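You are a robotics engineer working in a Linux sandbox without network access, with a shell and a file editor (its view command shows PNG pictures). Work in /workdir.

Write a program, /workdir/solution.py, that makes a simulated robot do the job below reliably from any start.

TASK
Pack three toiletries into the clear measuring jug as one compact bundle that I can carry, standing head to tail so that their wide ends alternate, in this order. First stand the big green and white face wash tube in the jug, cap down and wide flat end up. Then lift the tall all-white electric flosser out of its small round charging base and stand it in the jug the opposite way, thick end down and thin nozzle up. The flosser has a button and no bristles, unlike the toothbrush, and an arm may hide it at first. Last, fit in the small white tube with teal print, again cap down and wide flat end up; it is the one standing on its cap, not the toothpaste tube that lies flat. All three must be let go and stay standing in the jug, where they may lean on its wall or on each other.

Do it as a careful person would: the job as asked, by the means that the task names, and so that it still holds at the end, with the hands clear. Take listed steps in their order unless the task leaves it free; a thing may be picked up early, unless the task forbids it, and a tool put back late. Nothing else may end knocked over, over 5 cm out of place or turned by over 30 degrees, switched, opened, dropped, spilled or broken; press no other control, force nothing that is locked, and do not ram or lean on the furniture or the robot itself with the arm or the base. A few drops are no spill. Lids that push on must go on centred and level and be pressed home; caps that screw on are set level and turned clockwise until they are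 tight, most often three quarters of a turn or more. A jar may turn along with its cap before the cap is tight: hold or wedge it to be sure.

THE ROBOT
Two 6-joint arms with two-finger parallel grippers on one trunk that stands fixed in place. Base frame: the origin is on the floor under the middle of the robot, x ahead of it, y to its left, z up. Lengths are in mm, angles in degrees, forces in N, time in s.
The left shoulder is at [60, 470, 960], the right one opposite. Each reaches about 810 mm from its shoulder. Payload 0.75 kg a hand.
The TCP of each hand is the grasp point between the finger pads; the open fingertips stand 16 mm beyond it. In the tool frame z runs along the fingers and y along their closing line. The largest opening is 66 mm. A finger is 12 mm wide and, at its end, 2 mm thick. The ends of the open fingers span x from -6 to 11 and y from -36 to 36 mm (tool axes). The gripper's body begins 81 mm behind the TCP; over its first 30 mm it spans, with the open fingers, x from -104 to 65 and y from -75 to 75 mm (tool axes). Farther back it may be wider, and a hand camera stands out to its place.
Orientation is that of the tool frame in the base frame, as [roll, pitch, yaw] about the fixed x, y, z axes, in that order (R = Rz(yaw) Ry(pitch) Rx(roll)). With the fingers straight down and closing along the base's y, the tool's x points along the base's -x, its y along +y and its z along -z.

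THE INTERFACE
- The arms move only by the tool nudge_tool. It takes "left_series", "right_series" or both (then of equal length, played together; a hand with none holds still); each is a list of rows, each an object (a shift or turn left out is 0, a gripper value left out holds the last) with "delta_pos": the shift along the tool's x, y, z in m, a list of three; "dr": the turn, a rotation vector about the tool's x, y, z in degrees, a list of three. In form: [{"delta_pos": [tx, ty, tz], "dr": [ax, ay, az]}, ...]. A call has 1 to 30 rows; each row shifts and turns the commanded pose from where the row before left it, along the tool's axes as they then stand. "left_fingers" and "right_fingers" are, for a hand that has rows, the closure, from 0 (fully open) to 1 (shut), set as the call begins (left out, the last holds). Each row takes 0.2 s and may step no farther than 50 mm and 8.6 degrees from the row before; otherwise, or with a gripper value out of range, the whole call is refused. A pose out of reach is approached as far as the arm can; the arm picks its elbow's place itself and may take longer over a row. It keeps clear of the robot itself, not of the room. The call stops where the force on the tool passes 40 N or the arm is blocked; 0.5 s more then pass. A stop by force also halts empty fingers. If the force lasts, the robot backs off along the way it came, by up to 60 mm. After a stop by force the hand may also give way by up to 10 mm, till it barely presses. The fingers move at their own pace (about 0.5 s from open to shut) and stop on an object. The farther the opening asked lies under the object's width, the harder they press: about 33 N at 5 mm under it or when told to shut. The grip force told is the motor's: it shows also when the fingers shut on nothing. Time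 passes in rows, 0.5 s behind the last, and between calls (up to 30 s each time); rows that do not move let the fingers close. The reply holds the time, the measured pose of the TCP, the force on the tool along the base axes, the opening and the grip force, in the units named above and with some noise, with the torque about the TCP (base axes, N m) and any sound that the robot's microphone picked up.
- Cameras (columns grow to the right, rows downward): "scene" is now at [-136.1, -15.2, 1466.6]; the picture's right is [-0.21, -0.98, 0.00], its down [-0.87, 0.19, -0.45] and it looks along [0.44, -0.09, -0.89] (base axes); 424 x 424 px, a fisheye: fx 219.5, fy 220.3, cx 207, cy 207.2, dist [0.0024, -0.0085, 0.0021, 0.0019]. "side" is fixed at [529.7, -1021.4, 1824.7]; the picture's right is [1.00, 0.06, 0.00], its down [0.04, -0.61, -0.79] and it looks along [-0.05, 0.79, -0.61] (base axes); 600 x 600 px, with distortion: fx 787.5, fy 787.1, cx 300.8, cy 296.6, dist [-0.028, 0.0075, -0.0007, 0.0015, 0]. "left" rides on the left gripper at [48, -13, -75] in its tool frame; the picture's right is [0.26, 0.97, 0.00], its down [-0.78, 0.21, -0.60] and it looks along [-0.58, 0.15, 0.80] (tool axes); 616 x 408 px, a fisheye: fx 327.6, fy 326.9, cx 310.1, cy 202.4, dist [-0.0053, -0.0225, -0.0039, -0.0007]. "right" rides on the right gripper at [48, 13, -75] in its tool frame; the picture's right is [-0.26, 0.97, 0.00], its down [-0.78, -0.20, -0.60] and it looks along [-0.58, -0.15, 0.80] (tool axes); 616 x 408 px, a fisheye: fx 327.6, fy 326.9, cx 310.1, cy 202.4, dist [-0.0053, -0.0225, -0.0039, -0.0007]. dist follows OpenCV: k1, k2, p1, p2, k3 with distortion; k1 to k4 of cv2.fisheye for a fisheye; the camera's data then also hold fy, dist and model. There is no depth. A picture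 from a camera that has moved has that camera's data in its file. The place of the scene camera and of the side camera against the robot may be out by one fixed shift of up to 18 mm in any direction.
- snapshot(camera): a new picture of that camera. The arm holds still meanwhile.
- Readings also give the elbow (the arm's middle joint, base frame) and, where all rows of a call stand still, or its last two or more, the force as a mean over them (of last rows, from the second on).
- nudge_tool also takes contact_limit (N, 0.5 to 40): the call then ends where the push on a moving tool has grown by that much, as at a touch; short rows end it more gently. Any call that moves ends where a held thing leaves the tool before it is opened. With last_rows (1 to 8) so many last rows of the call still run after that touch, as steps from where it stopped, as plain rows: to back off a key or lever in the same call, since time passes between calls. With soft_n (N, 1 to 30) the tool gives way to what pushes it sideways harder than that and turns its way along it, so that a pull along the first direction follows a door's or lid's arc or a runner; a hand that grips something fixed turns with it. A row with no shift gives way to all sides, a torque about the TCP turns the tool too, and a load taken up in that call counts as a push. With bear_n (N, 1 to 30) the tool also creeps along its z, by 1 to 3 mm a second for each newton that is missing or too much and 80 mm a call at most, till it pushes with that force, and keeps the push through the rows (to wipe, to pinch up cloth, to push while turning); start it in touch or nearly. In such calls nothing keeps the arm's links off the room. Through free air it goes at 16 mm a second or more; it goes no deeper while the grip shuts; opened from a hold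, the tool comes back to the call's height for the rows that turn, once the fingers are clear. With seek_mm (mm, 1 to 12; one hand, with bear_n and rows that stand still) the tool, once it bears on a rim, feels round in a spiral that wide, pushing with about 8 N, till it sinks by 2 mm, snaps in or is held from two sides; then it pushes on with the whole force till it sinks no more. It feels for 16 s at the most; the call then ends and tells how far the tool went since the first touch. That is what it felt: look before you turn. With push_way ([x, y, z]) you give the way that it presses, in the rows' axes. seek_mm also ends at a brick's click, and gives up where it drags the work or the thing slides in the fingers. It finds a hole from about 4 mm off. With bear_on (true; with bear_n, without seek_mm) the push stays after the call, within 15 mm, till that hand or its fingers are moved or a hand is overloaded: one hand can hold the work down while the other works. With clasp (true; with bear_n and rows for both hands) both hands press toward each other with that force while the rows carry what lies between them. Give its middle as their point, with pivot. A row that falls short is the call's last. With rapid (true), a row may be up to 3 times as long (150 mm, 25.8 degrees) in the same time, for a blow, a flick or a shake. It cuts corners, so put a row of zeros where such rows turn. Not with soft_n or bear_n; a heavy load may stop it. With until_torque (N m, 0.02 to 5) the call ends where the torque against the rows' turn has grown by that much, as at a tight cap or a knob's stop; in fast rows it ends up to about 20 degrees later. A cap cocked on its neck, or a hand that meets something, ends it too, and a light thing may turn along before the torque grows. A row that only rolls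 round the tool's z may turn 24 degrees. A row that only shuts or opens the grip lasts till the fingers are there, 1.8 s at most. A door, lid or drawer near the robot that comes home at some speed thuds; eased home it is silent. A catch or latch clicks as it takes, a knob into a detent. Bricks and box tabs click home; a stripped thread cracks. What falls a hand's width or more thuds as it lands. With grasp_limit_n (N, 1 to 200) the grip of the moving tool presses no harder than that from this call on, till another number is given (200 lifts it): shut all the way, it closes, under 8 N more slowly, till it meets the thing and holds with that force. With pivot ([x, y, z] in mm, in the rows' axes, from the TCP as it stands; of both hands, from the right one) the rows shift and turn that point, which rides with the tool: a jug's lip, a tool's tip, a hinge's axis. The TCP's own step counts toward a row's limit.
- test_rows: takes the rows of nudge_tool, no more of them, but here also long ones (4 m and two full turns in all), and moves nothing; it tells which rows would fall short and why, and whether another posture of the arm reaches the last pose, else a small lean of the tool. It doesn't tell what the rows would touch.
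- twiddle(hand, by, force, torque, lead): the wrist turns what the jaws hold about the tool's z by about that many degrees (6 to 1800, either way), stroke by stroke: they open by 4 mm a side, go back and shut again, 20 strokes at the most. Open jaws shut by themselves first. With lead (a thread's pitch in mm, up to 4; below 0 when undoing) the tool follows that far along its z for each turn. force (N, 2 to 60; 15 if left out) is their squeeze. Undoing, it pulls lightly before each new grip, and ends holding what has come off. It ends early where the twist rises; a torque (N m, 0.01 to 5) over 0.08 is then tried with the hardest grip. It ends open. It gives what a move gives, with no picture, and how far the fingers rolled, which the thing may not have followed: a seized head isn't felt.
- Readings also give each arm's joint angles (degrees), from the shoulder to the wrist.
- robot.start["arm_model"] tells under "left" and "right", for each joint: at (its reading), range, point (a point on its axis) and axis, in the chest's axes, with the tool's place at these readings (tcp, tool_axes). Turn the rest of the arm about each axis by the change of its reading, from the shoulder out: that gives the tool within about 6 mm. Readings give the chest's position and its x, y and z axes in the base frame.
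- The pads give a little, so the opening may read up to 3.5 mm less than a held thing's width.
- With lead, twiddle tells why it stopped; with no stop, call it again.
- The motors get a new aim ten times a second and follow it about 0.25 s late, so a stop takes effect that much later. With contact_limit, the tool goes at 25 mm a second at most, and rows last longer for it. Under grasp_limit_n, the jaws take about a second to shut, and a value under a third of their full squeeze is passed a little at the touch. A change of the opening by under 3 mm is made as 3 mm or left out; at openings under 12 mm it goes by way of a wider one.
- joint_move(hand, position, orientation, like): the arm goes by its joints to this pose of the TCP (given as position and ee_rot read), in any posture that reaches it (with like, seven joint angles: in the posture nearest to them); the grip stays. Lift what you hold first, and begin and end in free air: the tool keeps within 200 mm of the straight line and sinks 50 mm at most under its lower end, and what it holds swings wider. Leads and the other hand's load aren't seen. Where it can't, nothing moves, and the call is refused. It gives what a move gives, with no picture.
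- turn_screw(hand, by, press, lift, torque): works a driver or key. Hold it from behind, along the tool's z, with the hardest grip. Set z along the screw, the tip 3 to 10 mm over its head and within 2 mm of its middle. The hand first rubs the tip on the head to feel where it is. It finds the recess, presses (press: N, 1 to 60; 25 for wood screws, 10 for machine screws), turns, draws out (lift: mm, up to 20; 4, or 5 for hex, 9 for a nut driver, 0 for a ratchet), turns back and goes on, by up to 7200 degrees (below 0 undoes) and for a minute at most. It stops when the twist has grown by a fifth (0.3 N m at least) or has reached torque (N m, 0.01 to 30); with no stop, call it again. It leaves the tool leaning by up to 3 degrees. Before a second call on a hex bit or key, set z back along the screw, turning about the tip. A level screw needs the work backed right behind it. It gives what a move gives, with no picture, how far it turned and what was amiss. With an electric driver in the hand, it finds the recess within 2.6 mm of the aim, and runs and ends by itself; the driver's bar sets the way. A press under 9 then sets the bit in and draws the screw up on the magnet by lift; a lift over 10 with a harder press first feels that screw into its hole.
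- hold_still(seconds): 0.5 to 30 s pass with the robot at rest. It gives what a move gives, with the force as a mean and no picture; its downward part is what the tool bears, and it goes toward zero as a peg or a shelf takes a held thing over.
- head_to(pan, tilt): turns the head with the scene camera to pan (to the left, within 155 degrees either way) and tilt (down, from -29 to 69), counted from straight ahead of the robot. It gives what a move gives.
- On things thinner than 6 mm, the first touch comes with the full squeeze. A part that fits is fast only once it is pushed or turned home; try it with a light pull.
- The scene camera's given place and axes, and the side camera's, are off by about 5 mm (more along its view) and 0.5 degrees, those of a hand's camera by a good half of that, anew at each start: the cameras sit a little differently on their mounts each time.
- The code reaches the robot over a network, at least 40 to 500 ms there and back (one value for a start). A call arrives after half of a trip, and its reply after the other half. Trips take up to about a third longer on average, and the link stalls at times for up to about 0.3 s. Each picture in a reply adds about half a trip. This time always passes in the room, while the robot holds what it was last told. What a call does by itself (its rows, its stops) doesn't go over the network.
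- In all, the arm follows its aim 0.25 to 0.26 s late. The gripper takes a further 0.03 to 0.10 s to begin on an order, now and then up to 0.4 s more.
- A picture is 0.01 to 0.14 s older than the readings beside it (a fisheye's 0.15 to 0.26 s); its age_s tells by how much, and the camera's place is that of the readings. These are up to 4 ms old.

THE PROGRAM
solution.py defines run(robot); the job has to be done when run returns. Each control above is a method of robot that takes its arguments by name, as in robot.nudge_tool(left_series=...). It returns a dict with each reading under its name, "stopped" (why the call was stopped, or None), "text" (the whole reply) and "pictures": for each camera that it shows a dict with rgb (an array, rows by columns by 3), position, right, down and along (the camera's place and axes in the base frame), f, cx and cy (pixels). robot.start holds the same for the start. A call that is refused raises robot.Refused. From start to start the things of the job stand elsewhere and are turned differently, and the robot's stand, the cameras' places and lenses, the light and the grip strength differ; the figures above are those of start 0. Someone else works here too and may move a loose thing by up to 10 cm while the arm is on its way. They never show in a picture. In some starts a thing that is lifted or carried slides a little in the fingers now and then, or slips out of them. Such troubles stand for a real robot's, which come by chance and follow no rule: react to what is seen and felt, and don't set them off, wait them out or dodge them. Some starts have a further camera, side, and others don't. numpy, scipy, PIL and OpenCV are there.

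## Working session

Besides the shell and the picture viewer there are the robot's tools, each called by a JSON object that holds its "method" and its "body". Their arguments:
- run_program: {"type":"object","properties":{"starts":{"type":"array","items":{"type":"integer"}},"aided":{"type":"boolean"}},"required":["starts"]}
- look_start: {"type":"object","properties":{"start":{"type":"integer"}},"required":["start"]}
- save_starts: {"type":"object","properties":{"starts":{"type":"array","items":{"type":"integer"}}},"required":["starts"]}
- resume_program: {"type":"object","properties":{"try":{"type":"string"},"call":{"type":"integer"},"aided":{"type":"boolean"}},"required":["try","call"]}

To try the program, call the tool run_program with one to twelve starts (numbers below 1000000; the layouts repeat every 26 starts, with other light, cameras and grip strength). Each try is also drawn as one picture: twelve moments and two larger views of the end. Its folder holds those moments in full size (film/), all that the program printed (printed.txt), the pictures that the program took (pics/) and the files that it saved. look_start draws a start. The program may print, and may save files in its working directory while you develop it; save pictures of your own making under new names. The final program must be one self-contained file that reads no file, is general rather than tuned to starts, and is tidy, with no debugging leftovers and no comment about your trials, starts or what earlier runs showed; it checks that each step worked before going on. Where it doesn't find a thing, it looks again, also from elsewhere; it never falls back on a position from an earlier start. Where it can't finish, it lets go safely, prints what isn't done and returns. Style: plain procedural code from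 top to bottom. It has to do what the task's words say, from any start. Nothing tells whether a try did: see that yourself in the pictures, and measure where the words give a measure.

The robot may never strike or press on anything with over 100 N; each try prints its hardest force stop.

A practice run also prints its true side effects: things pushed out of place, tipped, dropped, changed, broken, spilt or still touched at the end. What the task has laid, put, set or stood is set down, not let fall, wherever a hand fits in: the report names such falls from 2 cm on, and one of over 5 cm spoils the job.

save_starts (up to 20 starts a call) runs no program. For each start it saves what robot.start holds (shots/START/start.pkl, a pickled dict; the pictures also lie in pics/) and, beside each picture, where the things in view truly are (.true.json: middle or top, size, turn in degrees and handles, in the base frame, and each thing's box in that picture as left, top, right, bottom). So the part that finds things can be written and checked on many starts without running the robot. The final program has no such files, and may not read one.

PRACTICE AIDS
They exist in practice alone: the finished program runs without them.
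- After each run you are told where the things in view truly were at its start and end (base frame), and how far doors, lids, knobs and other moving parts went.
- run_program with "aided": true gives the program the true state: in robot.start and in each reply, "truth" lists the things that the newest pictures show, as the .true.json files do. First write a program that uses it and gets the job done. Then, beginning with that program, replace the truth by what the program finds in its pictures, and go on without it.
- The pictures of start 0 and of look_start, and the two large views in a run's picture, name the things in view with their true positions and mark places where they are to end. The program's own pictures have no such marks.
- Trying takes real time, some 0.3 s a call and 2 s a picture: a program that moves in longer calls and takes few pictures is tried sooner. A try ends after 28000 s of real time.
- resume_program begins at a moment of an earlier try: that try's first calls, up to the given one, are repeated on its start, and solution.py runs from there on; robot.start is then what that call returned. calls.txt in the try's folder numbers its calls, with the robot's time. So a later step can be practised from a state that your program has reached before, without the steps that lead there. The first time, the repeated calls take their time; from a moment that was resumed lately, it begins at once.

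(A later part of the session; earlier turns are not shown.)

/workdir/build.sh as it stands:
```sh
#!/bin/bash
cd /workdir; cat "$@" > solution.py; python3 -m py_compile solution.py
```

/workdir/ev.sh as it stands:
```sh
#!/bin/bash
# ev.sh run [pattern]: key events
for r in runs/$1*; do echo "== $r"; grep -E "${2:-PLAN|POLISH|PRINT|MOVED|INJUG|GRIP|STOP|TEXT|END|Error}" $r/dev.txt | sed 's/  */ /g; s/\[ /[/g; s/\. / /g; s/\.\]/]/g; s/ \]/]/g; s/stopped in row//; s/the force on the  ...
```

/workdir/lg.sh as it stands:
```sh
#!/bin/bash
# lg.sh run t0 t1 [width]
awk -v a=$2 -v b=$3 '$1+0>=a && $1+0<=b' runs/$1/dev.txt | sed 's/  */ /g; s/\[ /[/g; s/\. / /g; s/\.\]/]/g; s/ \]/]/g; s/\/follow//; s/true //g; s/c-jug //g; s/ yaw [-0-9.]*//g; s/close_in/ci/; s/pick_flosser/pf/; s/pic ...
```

{"method": "run_program", "body": {"starts": [1,3,6,21,23,24,25,44], "aided": true}}

```text
start 1: the program ran to its end; ended at 351 s after 134 calls; force stops 0; side effects: none; picture: runs/024_start1/film.png
truly, at the start (base frame, mm): face wash tube middle [423.0, 55.0, 970.0], turned -137.0 degrees; jug top [475.0, -133.0, 904.0], turned -76.0 degrees; power flosser middle [778.0, 316.0, 1036.0], turned -78.0 degrees; muscle gel tube middle [354.0, -123.0, 956.0], turned 62.0 degrees; measuring jug middle [478.0, -147.0, 972.0], turned -76.0 degrees; hairbrush middle [444.0, 172.0, 930.0], turned -7.0 degrees; white face cloth middle [479.0, 190.0, 907.0], its own corners [[336.0, 98.0, 905.0], [340.0, 102.0, 910.0], [639.0, 136.0, 908.0], [636.0, 139.0, 903.0]], 50% lying open; box clasp middle [602.0, -52.0, 944.0], turned to -0.0 degrees (shut 0.0, open 80.0); mirror light knob middle [681.0, 192.0, 955.0], turned to 0.0 degrees (shut 0.0, open 90.0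); bandage box middle [628.0, -220.0, 951.0], turned -90.0 degrees; lighted mirror head middle [727.0, 179.0, 1282.0], turned to 29.6 degrees (shut -10.0, open 32.0); wrapped bandage middle [633.0, -219.0, 944.0], its own corners [[591.0, -204.0, 902.0], [591.0, -234.0, 902.0], [662.0, -234.0, 996.0], [662.0, -204.0, 996.0]], 68% lying open; wrapped bandage middle [639.0, -221.0, 949.0], its own corners [[602.0, -206.0, 902.0], [602.0, -236.0, 902.0], [665.0, -236.0, 1004.0], [665.0, -206.0, 1004.0]], 60% lying open; wrapped bandage middle [645.0, -219.0, 954.0], its own corners [[614.0, -204.0, 902.0], [614.0, -234.0, 902.0], [667.0, -234.0, 1010.0], [667.0, -204.0, 1010.0]], 49% lying open; wrapped bandage middle [649.0, -221.0, 957.0], its own corners [[622.0, -206.0, 902.0], [622.0, -236.0, 902.0], [668.0, -236.0, 1014.0], [668.0, -206.0, 1014.0]], 45% lying open
truly, at the end (base frame, mm): face wash tube middle [469.0, -154.0, 974.0], turned -160.0 degrees; jug top [475.0, -133.0, 904.0], turned -76.0 degrees; power flosser middle [503.0, -122.0, 1023.0], turned -130.0 degrees; muscle gel tube middle [460.0, -116.0, 960.0], turned 48.0 degrees; white face cloth middle [479.0, 190.0, 907.0], its own corners [[336.0, 98.0, 905.0], [340.0, 102.0, 910.0], [639.0, 136.0, 908.0], [636.0, 139.0, 903.0]], 50% lying open; measuring jug middle [478.0, -147.0, 972.0], turned -76.0 degrees; hairbrush middle [444.0, 172.0, 930.0], turned -7.0 degrees; flosser button middle [492.0, -113.0, 1026.0], slid to -0.0 (shut 0.0, open 2.0)
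truly, parts that move: box clasp turns from 0 (shut) to 80 (open) degrees: -0 at the start, -0 to -0 on the way, -0 at the end; mirror light knob turns from 0 (shut) to 90 (open) degrees: 0 at the start, 0 to 0 on the way, 0 at the end; lighted mirror head turns from -10 (shut) to 32 (open) degrees: 29.6 at the start, 29.6 to 29.6 on the way, 29.6 at the end; top vanity drawer slides from 0 (shut) to 380 (open) mm: 0 at the start, 0 to 0 on the way, 0 at the end; flosser button slides from 0 (shut) to 2 (open) mm: -0 at the start, -0 to -0 on the way, -0 at the end; soap pump slides from 0 (shut) to 12 (open) mm: -0 at the start, -0 to -0 on the way, -0 at the end; corner tap lever turns from 0 (shut) to 24 (open) degrees: -0 at the start, -0 to -0 on the way, -0 at the end; white mirror head turns from -15 (shut) to 35 (open) degrees: 17.1 at the start, 17.1 to 17.1 on the way, 17.1 at the end
All three stand in the jug.

start 3: the program ran to its end; ended at 345 s after 138 calls; force stops 0; side effects: none; picture: runs/024_start3/film.png
truly, at the start (base frame, mm): face wash tube middle [386.0, 174.0, 970.0], turned 178.0 degrees; jug top [437.0, 22.0, 904.0], turned -170.0 degrees; power flosser middle [778.0, 466.0, 1036.0], turned -78.0 degrees; muscle gel tube middle [312.0, -162.0, 956.0], turned -47.0 degrees; hairbrush middle [444.0, 322.0, 930.0], turned -7.0 degrees; white face cloth middle [479.0, 341.0, 907.0], its own corners [[336.0, 248.0, 905.0], [340.0, 252.0, 910.0], [639.0, 286.0, 908.0], [636.0, 289.0, 903.0]], 50% lying open; measuring jug middle [423.0, 19.0, 972.0], turned -170.0 degrees; box clasp middle [602.0, 98.0, 944.0], turned to -0.0 degrees (shut 0.0, open 80.0); mirror light knob middle [681.0, 342.0, 955.0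], turned to 0.0 degrees (shut 0.0, open 90.0); lighted mirror head middle [727.0, 329.0, 1282.0], turned to 29.6 degrees (shut -10.0, open 32.0)
truly, at the end (base frame, mm): face wash tube middle [415.0, 14.0, 974.0], turned 87.0 degrees; jug top [436.0, 20.0, 904.0], turned -168.0 degrees; power flosser middle [446.0, 50.0, 1023.0], turned -83.0 degrees; muscle gel tube middle [464.0, 3.0, 960.0], turned -156.0 degrees; hairbrush middle [444.0, 322.0, 930.0], turned -7.0 degrees; white face cloth middle [479.0, 341.0, 907.0], its own corners [[336.0, 248.0, 905.0], [340.0, 252.0, 910.0], [639.0, 286.0, 908.0], [636.0, 289.0, 903.0]], 50% lying open
truly, parts that move: box clasp turns from 0 (shut) to 80 (open) degrees: -0 at the start, -0 to -0 on the way, -0 at the end; mirror light knob turns from 0 (shut) to 90 (open) degrees: 0 at the start, 0 to 0 on the way, 0 at the end; lighted mirror head turns from -10 (shut) to 32 (open) degrees: 29.6 at the start, 29.6 to 29.6 on the way, 29.6 at the end; jewelry box lid turns from 0 (shut) to 92 (open) degrees: -0 at the start, -0 to -0 on the way, -0 at the end; flosser button slides from 0 (shut) to 2 (open) mm: -0 at the start, -0 to -0 on the way, -0 at the end; soap pump slides from 0 (shut) to 12 (open) mm: -0 at the start, -0 to -0 on the way, -0 at the end; main tap lever turns from 0 (shut) to 24 (open) degrees: -0 at the start, -0 to -0 on the way, -0 at the end; top vanity drawer slides from 0 (shut) to 380 (open) mm: 0 at the start, 0 to 0 on the way, 0 at the end
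All three stand in the jug.

start 6: the program ran to its end; ended at 378 s after 137 calls; force stops 0; side effects: none; picture: runs/024_start6/film.png
truly, at the start (base frame, mm): face wash tube middle [372.0, -10.0, 970.0], turned -48.0 degrees; jug top [302.0, -209.0, 904.0], turned 86.0 degrees; power flosser middle [728.0, 266.0, 1036.0], turned -78.0 degrees; muscle gel tube middle [434.0, -266.0, 956.0], turned 93.0 degrees; measuring jug middle [303.0, -194.0, 972.0], turned 86.0 degrees; box clasp middle [552.0, -102.0, 944.0], turned to -0.0 degrees (shut 0.0, open 80.0); bandage box middle [578.0, -270.0, 951.0], turned -90.0 degrees; wrapped bandage middle [583.0, -269.0, 944.0], its own corners [[541.0, -254.0, 902.0], [541.0, -284.0, 902.0], [612.0, -284.0, 996.0], [612.0, -254.0, 996.0]], 68% lying open; wrapped bandage middle [589.0, -271.0, 949.0], its own corners [[552.0, -256.0, 902.0], [552.0, -286.0, 902.0], [615.0, -286.0, 1004.0], [615.0, -256.0, 1004.0]], 60% lying open; wrapped bandage middle [595.0, -269.0, 954.0], its own corners [[564.0, -254.0, 902.0], [564.0, -284.0, 902.0], [617.0, -284.0, 1010.0], [617.0, -254.0, 1010.0]], 49% lying open; wrapped bandage middle [599.0, -271.0, 957.0], its own corners [[572.0, -256.0, 902.0], [572.0, -286.0, 902.0], [618.0, -286.0, 1014.0], [618.0, -256.0, 1014.0]], 45% lying open; tub lid middle [657.0, -154.0, 1038.0], turned -72.0 degrees; body butter tub middle [657.0, -154.0, 1012.0], turned -72.0 degrees; jewelry box lid middle [634.0, -101.0, 973.0], turned to -0.0 degrees (shut 0.0, open 92.0); hairbrush middle [394.0, 122.0, 930.0], turned -7.0 degrees; jewelry box middle [631.0, -101.0, 925.0], turned -89.0 degrees
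truly, at the end (base frame, mm): face wash tube middle [304.0, -231.0, 974.0], turned 147.0 degrees; jug top [302.0, -209.0, 904.0], turned 86.0 degrees; power flosser middle [280.0, -193.0, 1023.0], turned -145.0 degrees; muscle gel tube middle [320.0, -194.0, 960.0], turned 129.0 degrees; flosser button middle [271.0, -181.0, 1026.0], slid to -0.0 (shut 0.0, open 2.0); measuring jug middle [303.0, -194.0, 972.0], turned 86.0 degrees; bandage box middle [578.0, -270.0, 951.0], turned -90.0 degrees; wrapped bandage middle [583.0, -269.0, 944.0], its own corners [[541.0, -254.0, 902.0], [541.0, -284.0, 902.0], [612.0, -284.0, 996.0], [612.0, -254.0, 996.0]], 68% lying open; white face cloth middle [429.0, 140.0, 907.0], its own corners [[286.0, 48.0, 905.0], [290.0, 52.0, 910.0], [589.0, 86.0, 908.0], [586.0, 89.0, 903.0]], 50% lying open; hairbrush middle [394.0, 122.0, 930.0], turned -7.0 degrees; white mirror head middle [708.0, -308.0, 1197.0], turned to 17.1 degrees (shut -15.0, open 35.0)
truly, parts that move: box clasp turns from 0 (shut) to 80 (open) degrees: -0 at the start, -0 to -0 on the way, -0 at the end; jewelry box lid turns from 0 (shut) to 92 (open) degrees: -0 at the start, -0 to -0 on the way, -0 at the end; corner tap lever turns from 0 (shut) to 24 (open) degrees: -0 at the start, -0 to -0 on the way, -0 at the end; monday lid turns from 0 (shut) to 110 (open) degrees: -0 at the start, -0 to -0 on the way, -0 at the end; sunday lid turns from 0 (shut) to 110 (open) degrees: -0 at the start, -0 to -0 on the way, -0 at the end; tuesday lid turns from 0 (shut) to 110 (open) degrees: -0 at the start, -0 to -0 on the way, -0 at the end; wednesday lid turns from 0 (shut) to 110 (open) degrees: -0 at the start, -0 to -0 on the way, -0 at the end; top vanity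 drawer slides from 0 (shut) to 380 (open) mm: 0 at the start, 0 to 0 on the way, 0 at the end
All three stand in the jug.

start 21: the program ran to its end; ended at 342 s after 135 calls; force stops 0; side effects: none; picture: runs/024_start21/film.png
truly, at the start (base frame, mm): face wash tube middle [372.0, -9.0, 970.0], turned -101.0 degrees; jug top [381.0, -165.0, 904.0], turned 5.0 degrees; power flosser middle [728.0, 266.0, 1036.0], turned -78.0 degrees; muscle gel tube middle [440.0, -332.0, 956.0], turned 31.0 degrees; measuring jug middle [396.0, -164.0, 972.0], turned 5.0 degrees; box clasp middle [552.0, -102.0, 944.0], turned to -0.0 degrees (shut 0.0, open 80.0); bandage box middle [578.0, -270.0, 951.0], turned -90.0 degrees; wrapped bandage middle [583.0, -269.0, 944.0], its own corners [[541.0, -254.0, 902.0], [541.0, -284.0, 902.0], [612.0, -284.0, 996.0], [612.0, -254.0, 996.0]], 68% lying open; wrapped bandage middle [589.0, -271.0, 949.0], its own corners [[552.0, -256.0, 902.0], [552.0, -286.0, 902.0], [615.0, -286.0, 1004.0], [615.0, -256.0, 1004.0]], 60% lying open; wrapped bandage middle [595.0, -269.0, 954.0], its own corners [[564.0, -254.0, 902.0], [564.0, -284.0, 902.0], [617.0, -284.0, 1010.0], [617.0, -254.0, 1010.0]], 49% lying open; wrapped bandage middle [599.0, -271.0, 957.0], its own corners [[572.0, -256.0, 902.0], [572.0, -286.0, 902.0], [618.0, -286.0, 1014.0], [618.0, -256.0, 1014.0]], 45% lying open; wrapped bandage middle [601.0, -269.0, 958.0], its own corners [[579.0, -254.0, 902.0], [579.0, -284.0, 902.0], [619.0, -284.0, 1017.0], [619.0, -254.0, 1017.0]], 42% lying open; tub lid middle [657.0, -154.0, 1038.0], turned -72.0 degrees; body butter tub middle [657.0, -154.0, 1012.0], turned -72.0 degrees; jewelry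 box lid middle [634.0, -101.0, 973.0], turned to -0.0 degrees (shut 0.0, open 92.0); hairbrush middle [394.0, 122.0, 930.0], turned -7.0 degrees
truly, at the end (base frame, mm): face wash tube middle [377.0, -190.0, 974.0], turned -165.0 degrees; jug top [381.0, -165.0, 904.0], turned 5.0 degrees; power flosser middle [406.0, -152.0, 1023.0], turned -143.0 degrees; muscle gel tube middle [361.0, -148.0, 960.0], turned 49.0 degrees; flosser button middle [397.0, -141.0, 1026.0], slid to -0.0 (shut 0.0, open 2.0); measuring jug middle [396.0, -164.0, 972.0], turned 5.0 degrees; bandage box middle [578.0, -270.0, 951.0], turned -90.0 degrees; wrapped bandage middle [583.0, -269.0, 944.0], its own corners [[541.0, -254.0, 902.0], [541.0, -284.0, 902.0], [612.0, -284.0, 996.0], [612.0, -254.0, 996.0]], 68% lying open; wrapped bandage middle [589.0, -271.0, 949.0], its own corners [[552.0, -256.0, 902.0], [552.0, -286.0, 902.0], [615.0, -286.0, 1004.0], [615.0, -256.0, 1004.0]], 60% lying open; wrapped bandage middle [595.0, -269.0, 954.0], its own corners [[564.0, -254.0, 902.0], [564.0, -284.0, 902.0], [617.0, -284.0, 1010.0], [617.0, -254.0, 1010.0]], 49% lying open; wrapped bandage middle [599.0, -271.0, 957.0], its own corners [[572.0, -256.0, 902.0], [572.0, -286.0, 902.0], [618.0, -286.0, 1014.0], [618.0, -256.0, 1014.0]], 45% lying open; wrapped bandage middle [601.0, -269.0, 958.0], its own corners [[579.0, -254.0, 902.0], [579.0, -284.0, 902.0], [619.0, -284.0, 1017.0], [619.0, -254.0, 1017.0]], 42% lying open; white face cloth middle [429.0, 140.0, 907.0], its own corners [[286.0, 48.0, 905.0], [290.0, 52.0, 910.0], [589.0, 86.0, 908.0], [586.0, 89.0, 903.0]], 50% lying open; hairbrush middle [394.0, 122.0, 930.0], turned -7.0 degrees; white mirror head middle [708.0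, -308.0, 1197.0], turned to 17.1 degrees (shut -15.0, open 35.0)
truly, parts that move: box clasp turns from 0 (shut) to 80 (open) degrees: -0 at the start, -0 to -0 on the way, -0 at the end; jewelry box lid turns from 0 (shut) to 92 (open) degrees: -0 at the start, -0 to -0 on the way, -0 at the end; corner tap lever turns from 0 (shut) to 24 (open) degrees: -0 at the start, -0 to -0 on the way, -0 at the end; monday lid turns from 0 (shut) to 110 (open) degrees: -0 at the start, -0 to -0 on the way, -0 at the end; sunday lid turns from 0 (shut) to 110 (open) degrees: -0 at the start, -0 to -0 on the way, -0 at the end; tuesday lid turns from 0 (shut) to 110 (open) degrees: -0 at the start, -0 to -0 on the way, -0 at the end; wednesday lid turns from 0 (shut) to 110 (open) degrees: -0 at the start, -0 to -0 on the way, -0 at the end; top vanity drawer slides from 0 (shut) to 380 (open) mm: 0 at the start, 0 to 0 on the way, 0 at the end
All three stand in the jug.

start 23: the program ran to its end; ended at 527 s after 187 calls; force stops 0; side effects: none; picture: runs/024_start23/film.png
truly, at the start (base frame, mm): face wash tube middle [343.0, 107.0, 970.0], turned 41.0 degrees; jug top [462.0, 93.0, 904.0], turned -93.0 degrees; power flosser middle [728.0, 466.0, 1036.0], turned -78.0 degrees; muscle gel tube middle [375.0, -135.0, 956.0], turned 113.0 degrees; hairbrush middle [394.0, 322.0, 930.0], turned -7.0 degrees; white face cloth middle [429.0, 341.0, 907.0], its own corners [[286.0, 248.0, 905.0], [290.0, 252.0, 910.0], [589.0, 286.0, 908.0], [586.0, 289.0, 903.0]], 50% lying open; measuring jug middle [461.0, 78.0, 972.0], turned -93.0 degrees; box clasp middle [552.0, 98.0, 944.0], turned to -0.0 degrees (shut 0.0, open 80.0); lighted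 mirror head middle [677.0, 329.0, 1282.0], turned to 29.6 degrees (shut -10.0, open 32.0); mirror light knob middle [631.0, 342.0, 955.0], turned to 0.0 degrees (shut 0.0, open 90.0); jewelry box lid middle [634.0, 99.0, 973.0], turned to -0.0 degrees (shut 0.0, open 92.0); lighted make-up mirror middle [677.0, 329.0, 1096.0], turned -95.0 degrees; main tap lever middle [701.0, -434.0, 1010.0], turned to -0.0 degrees (shut 0.0, open 24.0); tub lid middle [657.0, 46.0, 1038.0], turned -72.0 degrees; body butter tub middle [657.0, 46.0, 1012.0], turned -72.0 degrees; jewelry box middle [631.0, 99.0, 925.0], turned -89.0 degrees
truly, at the end (base frame, mm): face wash tube middle [458.0, 117.0, 974.0], turned -17.0 degrees; jug top [462.0, 93.0, 904.0], turned -93.0 degrees; power flosser middle [490.0, 91.0, 1023.0], turned -119.0 degrees; muscle gel tube middle [454.0, 81.0, 960.0], turned 61.0 degrees; hairbrush middle [394.0, 322.0, 930.0], turned -7.0 degrees; white face cloth middle [429.0, 341.0, 907.0], its own corners [[286.0, 248.0, 905.0], [290.0, 252.0, 910.0], [589.0, 286.0, 908.0], [586.0, 289.0, 903.0]], 50% lying open; lighted mirror head middle [677.0, 329.0, 1282.0], turned to 29.6 degrees (shut -10.0, open 32.0); mirror light knob middle [631.0, 342.0, 955.0], turned to 0.0 degrees (shut 0.0, open 90.0); flosser button middle [477.0, 98.0, 1026.0], slid to -0.0 (shut 0.0, open 2.0)
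truly, parts that move: box clasp turns from 0 (shut) to 80 (open) degrees: -0 at the start, -0 to -0 on the way, -0 at the end; lighted mirror head turns from -10 (shut) to 32 (open) degrees: 29.6 at the start, 29.6 to 29.6 on the way, 29.6 at the end; mirror light knob turns from 0 (shut) to 90 (open) degrees: 0 at the start, 0 to 0 on the way, 0 at the end; jewelry box lid turns from 0 (shut) to 92 (open) degrees: -0 at the start, -0 to -0 on the way, -0 at the end; main tap lever turns from 0 (shut) to 24 (open) degrees: -0 at the start, -0 to -0 on the way, -0 at the end; top vanity drawer slides from 0 (shut) to 380 (open) mm: 0 at the start, 0 to 0 on the way, 0 at the end; flosser button slides from 0 (shut) to 2 (open) mm: -0 at the start, -0 to -0 on the way, -0 at the end; soap pump slides from 0 (shut) to 12 (open) mm: -0 at the start, -0 to -0 on the way, -0 at the end
Setback with the small tube: it has been turned
Setback with the small tube: the small tube is no longer where it was
All three stand in the jug.

start 24: the program ran to its end; ended at 373 s after 133 calls; force stops 0; side effects: none; picture: runs/024_start24/film.png
truly, at the start (base frame, mm): face wash tube middle [345.0, 148.0, 970.0], turned 178.0 degrees; jug top [324.0, -52.0, 904.0], turned 92.0 degrees; power flosser middle [728.0, 416.0, 1036.0], turned -78.0 degrees; muscle gel tube middle [265.0, -180.0, 956.0], turned -162.0 degrees; measuring jug middle [323.0, -37.0, 972.0], turned 92.0 degrees; hairbrush middle [394.0, 272.0, 930.0], turned -7.0 degrees; white face cloth middle [429.0, 290.0, 907.0], its own corners [[286.0, 198.0, 905.0], [290.0, 202.0, 910.0], [589.0, 236.0, 908.0], [586.0, 239.0, 903.0]], 50% lying open; bandage box middle [578.0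, -120.0, 951.0], turned -90.0 degrees; box clasp middle [552.0, 48.0, 944.0], turned to -0.0 degrees (shut 0.0, open 80.0); wrapped bandage middle [583.0, -119.0, 944.0], its own corners [[541.0, -104.0, 902.0], [541.0, -134.0, 902.0], [612.0, -134.0, 996.0], [612.0, -104.0, 996.0]], 68% lying open; wrapped bandage middle [589.0, -121.0, 949.0], its own corners [[552.0, -106.0, 902.0], [552.0, -136.0, 902.0], [615.0, -136.0, 1004.0], [615.0, -106.0, 1004.0]], 60% lying open; wrapped bandage middle [595.0, -119.0, 954.0], its own corners [[564.0, -104.0, 902.0], [564.0, -134.0, 902.0], [617.0, -134.0, 1010.0], [617.0, -104.0, 1010.0]], 49% lying open; wrapped bandage middle [599.0, -121.0, 957.0], its own corners [[572.0, -106.0, 902.0], [572.0, -136.0, 902.0], [618.0, -136.0, 1014.0], [618.0, -106.0, 1014.0]], 45% lying open; wrapped bandage middle [601.0, -119.0, 958.0], its own corners [[579.0, -104.0, 902.0], [579.0, -134.0, 902.0], [619.0, -134.0, 1017.0], [619.0, -104.0, 1017.0]], 42% lying open; tub lid middle [657.0, -4.0, 1038.0], turned -72.0 degrees; body butter tub middle [657.0, -4.0, 1012.0], turned -72.0 degrees
truly, at the end (base frame, mm): face wash tube middle [321.0, -76.0, 974.0], turned 135.0 degrees; jug top [325.0, -54.0, 904.0], turned 95.0 degrees; power flosser middle [307.0, -34.0, 1023.0], turned -153.0 degrees; muscle gel tube middle [350.0, -45.0, 960.0], turned -77.0 degrees; hairbrush middle [394.0, 272.0, 930.0], turned -7.0 degrees; white face cloth middle [429.0, 290.0, 907.0], its own corners [[286.0, 198.0, 905.0], [290.0, 202.0, 910.0], [589.0, 236.0, 908.0], [586.0, 239.0, 903.0]], 50% lying open; lighted mirror head middle [677.0, 279.0, 1282.0], turned to 29.6 degrees (shut -10.0, open 32.0); mirror light knob middle [631.0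, 292.0, 955.0], turned to 0.0 degrees (shut 0.0, open 90.0); main tap lever middle [700.0, -484.0, 1010.0], turned to -0.0 degrees (shut 0.0, open 24.0)
truly, parts that move: box clasp turns from 0 (shut) to 80 (open) degrees: -0 at the start, -0 to -0 on the way, -0 at the end; mirror light knob turns from 0 (shut) to 90 (open) degrees: 0 at the start, 0 to 0 on the way, 0 at the end; lighted mirror head turns from -10 (shut) to 32 (open) degrees: 29.6 at the start, 29.6 to 29.6 on the way, 29.6 at the end; jewelry box lid turns from 0 (shut) to 92 (open) degrees: -0 at the start, -0 to -0 on the way, -0 at the end; top vanity drawer slides from 0 (shut) to 380 (open) mm: 0 at the start, 0 to 0 on the way, 0 at the end; main tap lever turns from 0 (shut) to 24 (open) degrees: -0 at the start, -0 to -0 on the way, -0 at the end; flosser button slides from 0 (shut) to 2 (open) mm: -0 at the start, -0 to -0 on the way, -0 at the end; soap pump slides from 0 (shut) to 12 (open) mm: -0 at the start, -0 to -0 on the way, -0 at the end
All three stand in the jug.

start 25: the program ran to its end; ended at 456 s after 157 calls; force stops 0; side effects: none; picture: runs/024_start25/film.png
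truly, at the start (base frame, mm): face wash tube middle [343.0, 75.0, 970.0], turned 178.0 degrees; jug top [409.0, -59.0, 904.0], turned 12.0 degrees; power flosser middle [728.0, 366.0, 1036.0], turned -78.0 degrees; muscle gel tube middle [265.0, -43.0, 956.0], turned 49.0 degrees; hairbrush middle [394.0, 222.0, 930.0], turned -7.0 degrees; white face cloth middle [429.0, 241.0, 907.0], its own corners [[286.0, 148.0, 905.0], [290.0, 152.0, 910.0], [589.0, 186.0, 908.0], [586.0, 189.0, 903.0]], 50% lying open; measuring jug middle [423.0, -56.0, 972.0], turned 12.0 degrees; box clasp middle [552.0, -2.0, 944.0], turned to -0.0 degrees (shut 0.0, open 80.0); main tap lever middle [701.0, -534.0, 1010.0], turned to -0.0 degrees (shut 0.0, open 24.0); mirror light knob middle [631.0, 242.0, 955.0], turned to 0.0 degrees (shut 0.0, open 90.0); lighted mirror head middle [677.0, 229.0, 1282.0], turned to 29.6 degrees (shut -10.0, open 32.0); tall pad jar lid middle [734.0, -440.0, 1081.0], turned -90.0 degrees; jewelry box lid middle [634.0, -1.0, 973.0], turned to -0.0 degrees (shut 0.0, open 92.0)
truly, at the end (base frame, mm): face wash tube middle [430.0, -60.0, 974.0], turned 129.0 degrees; jug top [409.0, -59.0, 904.0], turned 12.0 degrees; power flosser middle [389.0, -37.0, 1023.0], turned -109.0 degrees; muscle gel tube middle [399.0, -89.0, 960.0], turned 66.0 degrees; white face cloth middle [429.0, 241.0, 907.0], its own corners [[286.0, 148.0, 905.0], [290.0, 152.0, 910.0], [589.0, 186.0, 908.0], [586.0, 189.0, 903.0]], 50% lying open; hairbrush middle [394.0, 222.0, 930.0], turned -7.0 degrees; soap pump middle [730.0, 493.0, 1095.0], slid to -0.0 (shut 0.0, open 12.0)
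truly, parts that move: box clasp turns from 0 (shut) to 80 (open) degrees: -0 at the start, -0 to -0 on the way, -0 at the end; main tap lever turns from 0 (shut) to 24 (open) degrees: -0 at the start, -0 to -0 on the way, -0 at the end; mirror light knob turns from 0 (shut) to 90 (open) degrees: 0 at the start, 0 to 0 on the way, 0 at the end; lighted mirror head turns from -10 (shut) to 32 (open) degrees: 29.6 at the start, 29.6 to 29.6 on the way, 29.6 at the end; jewelry box lid turns from 0 (shut) to 92 (open) degrees: -0 at the start, -0 to -0 on the way, -0 at the end; top vanity drawer slides from 0 (shut) to 380 (open) mm: 0 at the start, 0 to 0 on the way, 0 at the end; flosser button slides from 0 (shut) to 2 (open) mm: -0 at the start, -0 to -0 on the way, -0 at the end; soap pump slides from 0 (shut) to 12 (open) mm: -0 at the start, -0 to -0 on the way, -0 at the end
Setback with the face wash: something was in its way into the jug
All three stand in the jug.

start 44: the program ran to its end; ended at 353 s after 136 calls; force stops 0; side effects: none; picture: runs/024_start44/film.png
truly, at the start (base frame, mm): face wash tube middle [399.0, 111.0, 970.0], turned -14.0 degrees; jug top [454.0, -67.0, 904.0], turned -158.0 degrees; power flosser middle [778.0, 366.0, 1036.0], turned -78.0 degrees; muscle gel tube middle [401.0, -212.0, 956.0], turned -155.0 degrees; measuring jug middle [440.0, -72.0, 972.0], turned -158.0 degrees; hairbrush middle [444.0, 222.0, 930.0], turned -7.0 degrees; white face cloth middle [479.0, 240.0, 907.0], its own corners [[336.0, 148.0, 905.0], [340.0, 152.0, 910.0], [639.0, 186.0, 908.0], [636.0, 189.0, 903.0]], 50% lying open; box clasp middle [602.0, -2.0, 944.0], turned to -0.0 degrees (shut 0.0, open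 80.0); bandage box middle [628.0, -170.0, 951.0], turned -90.0 degrees; wrapped bandage middle [633.0, -169.0, 944.0], its own corners [[591.0, -154.0, 902.0], [591.0, -184.0, 902.0], [662.0, -184.0, 996.0], [662.0, -154.0, 996.0]], 68% lying open; wrapped bandage middle [639.0, -171.0, 949.0], its own corners [[602.0, -156.0, 902.0], [602.0, -186.0, 902.0], [665.0, -186.0, 1004.0], [665.0, -156.0, 1004.0]], 60% lying open; wrapped bandage middle [645.0, -169.0, 954.0], its own corners [[614.0, -154.0, 902.0], [614.0, -184.0, 902.0], [667.0, -184.0, 1010.0], [667.0, -154.0, 1010.0]], 49% lying open; wrapped bandage middle [649.0, -171.0, 957.0], its own corners [[622.0, -156.0, 902.0], [622.0, -186.0, 902.0], [668.0, -186.0, 1014.0], [668.0, -156.0, 1014.0]], 45% lying open; tub lid middle [707.0, -54.0, 1038.0], turned -72.0 degrees
truly, at the end (base frame, mm): face wash tube middle [480.0, -60.0, 974.0], turned -44.0 degrees; jug top [454.0, -67.0, 904.0], turned -158.0 degrees; power flosser middle [432.0, -50.0, 1023.0], turned -124.0 degrees; muscle gel tube middle [451.0, -90.0, 960.0], turned -110.0 degrees; white face cloth middle [479.0, 240.0, 907.0], its own corners [[336.0, 148.0, 905.0], [340.0, 152.0, 910.0], [639.0, 186.0, 908.0], [636.0, 189.0, 903.0]], 50% lying open; hairbrush middle [444.0, 222.0, 930.0], turned -7.0 degrees
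truly, parts that move: box clasp turns from 0 (shut) to 80 (open) degrees: -0 at the start, -0 to -0 on the way, -0 at the end; top vanity drawer slides from 0 (shut) to 380 (open) mm: 0 at the start, 0 to 0 on the way, 0 at the end; mirror light knob turns from 0 (shut) to 90 (open) degrees: 0 at the start, 0 to 0 on the way, 0 at the end; lighted mirror head turns from -10 (shut) to 32 (open) degrees: 29.6 at the start, 29.6 to 29.6 on the way, 29.6 at the end; flosser button slides from 0 (shut) to 2 (open) mm: -0 at the start, -0 to -0 on the way, -0 at the end; soap pump slides from 0 (shut) to 12 (open) mm: -0 at the start, -0 to -0 on the way, -0 at the end; corner tap lever turns from 0 (shut) to 24 (open) degrees: -0 at the start, -0 to -0 on the way, -0 at the end; white mirror head turns from -15 (shut) to 35 (open) degrees: 17.1 at the start, 17.1 to 17.1 on the way, 17.1 at the end
All three stand in the jug.
```

```bash
cd /workdir; ./ev.sh 024 'PRINT S|MOVED|STOP|TEXT|Error|PLAN|INJUG .* False|FIND .* False' | cut -c1-130; ./ev.sh 024_start23 'FIND small|CONFIRM small|pick_tube/look PHOTO'; ./lg.sh 024_start25 120 150 220
```

```text
== runs/024_start1
 70.4 PLAN 2.6
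 164.7 MOVED face wash tube [475 -152 983] -> [469 -154 974] -160.0 0
 253.6 MOVED power flosser [500 -117 1025] -> [502 -120 1023] -130.0 1
 327.7 MOVED muscle gel tube [460 -114 977] -> [460 -116 960] 48.0 0
== runs/024_start21
 69.5 PLAN 2.03
 159.0 MOVED face wash tube [379 -189 977] -> [377 -190 974] -165.0 0
 318.5 MOVED muscle gel tube [362 -148 976] -> [361 -148 960] 49.0 0
== runs/024_start23
 65.3 PLAN 2.85
 153.9 MOVED face wash tube [460 116 982] -> [456 116 974] -23.0 0
 237.0 MOVED power flosser [494 85 1027] -> [490 89 1023] -120.0 1
 274.9 PRINT Setback with the small tube: it has been turned
 335.4 PLAN 1.89
 368.0 PRINT Setback with the small tube: the small tube is no longer where it was
 428.3 PLAN 4.68
 504.4 MOVED muscle gel tube [455 84 984] -> [454 81 960] 61.0 0
== runs/024_start24
 77.5 PLAN 1.89
 269.4 MOVED power flosser [304 -27 1023] -> [306 -30 1023] -155.0 1
 348.9 MOVED face wash tube [319 -73 974] -> [321 -76 974] 135.0 0
 348.9 MOVED power flosser [306 -30 1023] -> [305 -33 1023] -153.0 1
 348.9 MOVED muscle gel tube [349 -45 977] -> [350 -45 960] -77.0 0
== runs/024_start25
 74.1 PLAN 2.17
 171.8 PRINT Setback with the face wash: something was in its way into the jug
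 207.1 PLAN 2.08
 251.0 MOVED face wash tube [430 -58 977] -> [430 -60 974] 129.0 0
 431.8 MOVED muscle gel tube [402 -84 973] -> [399 -89 960] 66.0 0
== runs/024_start3
 66.0 PLAN 2.77
 161.1 MOVED face wash tube [414 15 979] -> [415 16 974] 85.0 0
 248.2 MOVED power flosser [448 49 1026] -> [448 51 1023] -85.0 0
 322.5 MOVED muscle gel tube [467 6 975] -> [464 3 960] -156.0 0
== runs/024_start44
 69.9 PLAN 2.45
 160.7 MOVED face wash tube [477 -62 982] -> [480 -60 974] -44.0 0
 256.4 MOVED power flosser [430 -49 1024] -> [433 -51 1023] -124.0 1
 330.8 MOVED muscle gel tube [453 -88 975] -> [451 -90 960] -110.0 0
== runs/024_start6
 76.7 PLAN 2.04
 267.1 MOVED power flosser [278 -189 1023] -> [281 -195 1023] -145.0 1
 341.8 MOVED muscle gel tube [320 -194 978] -> [320 -194 960] 129.0 0
 352.1 INJUG small tube False [19 16] 0 0.13 0.1 0.1 | smal [18 15] foot 904 tilt 0
== runs/024_start23
 65.3 FIND small tube True [376 -129 900] 0.75 err [1 5.6] 1
 108.9 pick_tube/look PHOTO 15 l
 114.6 pick_tube/look PHOTO 16 l
 269.2 pick_tube/look PHOTO 40 l
 269.2 CONFIRM small tube [-1 -0.9 0] 0.50 err [-0 4.7] 4
 274.9 pick_tube/look PHOTO 41 l
 274.9 CONFIRM small tube [0.4 0.5 0] 0.52 err [0.3 5.3] 48
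 335.4 FIND small tube True [376 -130 900] 0.59 err [1.4 5.5] 1
 362.3 pick_tube/look PHOTO 49 l
 362.3 CONFIRM small tube [20.9 -2.3 0] 0.56 err [22.4 3.1] -18
 368.0 pick_tube/look PHOTO 50 l
 428.3 FIND small tube True [376 -129 900] 0.58 err [0.8 5.8] -0
 451.4 pick_tube/look PHOTO 58 r
 451.4 CONFIRM small tube [6.8 4.4 0] 0.66 err [7.6 10.2] 13
 458.6 pick_tube/look PHOTO 59 r
 458.6 CONFIRM small tube [-5.7 -4.2 0] 0.67 err [1.9 6.1] 2
 125.2 pt/look/travel l [283 116 1051 -33 55] e [1 -1 1] [0 0 -0] F [-4 14 -7] op 65.9 0.0 q [107 -22 49 43] 
 125.2 pt/look PHOTO 16 l
 125.2 CONFIRM face wash [0.6 -1.8 0] 0.69 err [-4.5 5.9] 1
 131.6 pt/travel l [309 83 1073 -5 56] e [2 -0 -1] [0 0 -0] F [-6 17 -8] op 65.9 0.0 q [84 -32 71 70] 
 133.0 pt/grasp_as_planned/grasp l fingers 44 -> 44.0 0.0
 135.1 _tube/grasp_as_planned/grasp l [319 82 1058 -5 56] e [1 -1 0] [-0 0 -0] F [1 -5 7] op 44.0 0.1 q [86 -32 68 70] 
 137.4 _tube/grasp_as_planned/grasp l [339 82 1030 -5 56] e [0 1 1] [-0 0 -0] F [1 -5 7] op 44.0 0.1 q [88 -32 63 71] 
 138.9 pt/grasp_as_planned/grasp l fingers 0 -> 12.4 20.9
 141.1 pt l [339 80 1062 -5 56] e [-1 -1 -7] [-0 1 0] F [-2 5 -10] op 12.4 20.8 q [82 -30 69 66] mine [-70.7 131.6] 933 1 | face [-67 134] foot 932 tilt 1
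 149.8 pi/travel l [371 -33 1213 -70 42] e [-1 0 -1] [0 0 0] F [-16 21 -20] op 12.4 20.9 q [37 12 68 -14] mine [-32.1 7.4] 1086 13 | face [-31 6] foot 1080 tilt 13
 149.8 pi PHOTO 17 r
 149.8 CONFIRM jug [1.5 1 0] 0.47 err [-0.3 8.7] 168
 149.8 pi/measure_grip PHOTO 18 r
 149.8 GRIP face wash [1.5 0 127.1 55.3] -> [0.8 0 126.6 54.6] 0.59
```

```bash
cd /workdir && ls && wc -l src/*.py && cat mk.sh
```

```text
__pycache__
ba.py
build.sh
cache.py
cal1.py
cal2.py
cal3.py
calib0.py
crop.py
crop2.py
data.py
dev.txt
ed.py
errfit.py
ev.sh
fr.py
fr2.py
ftip.py
geo.py
lay.py
lg.sh
mk.sh
mont.py
pics
rect.py
runs
shots
show.py
solution.py
src
src_020
src_024
start0
t1.py
t10.py
t11.py
t2.py
t3.py
t4.py
t5.py
t6.py
t7.py
t8.py
t9.py
truth_tab.py
v
zoom0.py
zoom1.py
  224 src/a_base.py
  146 src/b_cam.py
  272 src/c_see.py
  315 src/d_plan.py
   90 src/dev.py
  552 src/e_act.py
   35 src/probe1.py
   19 src/probe2.py
   23 src/probe3.py
   21 src/probe4.py
 1697 total
#!/bin/bash
cd /workdir; if [ "$1" = final ]; then ./build.sh src/[a-f]_*.py; else ./build.sh src/[a-f]_*.py src/dev.py; fi
```

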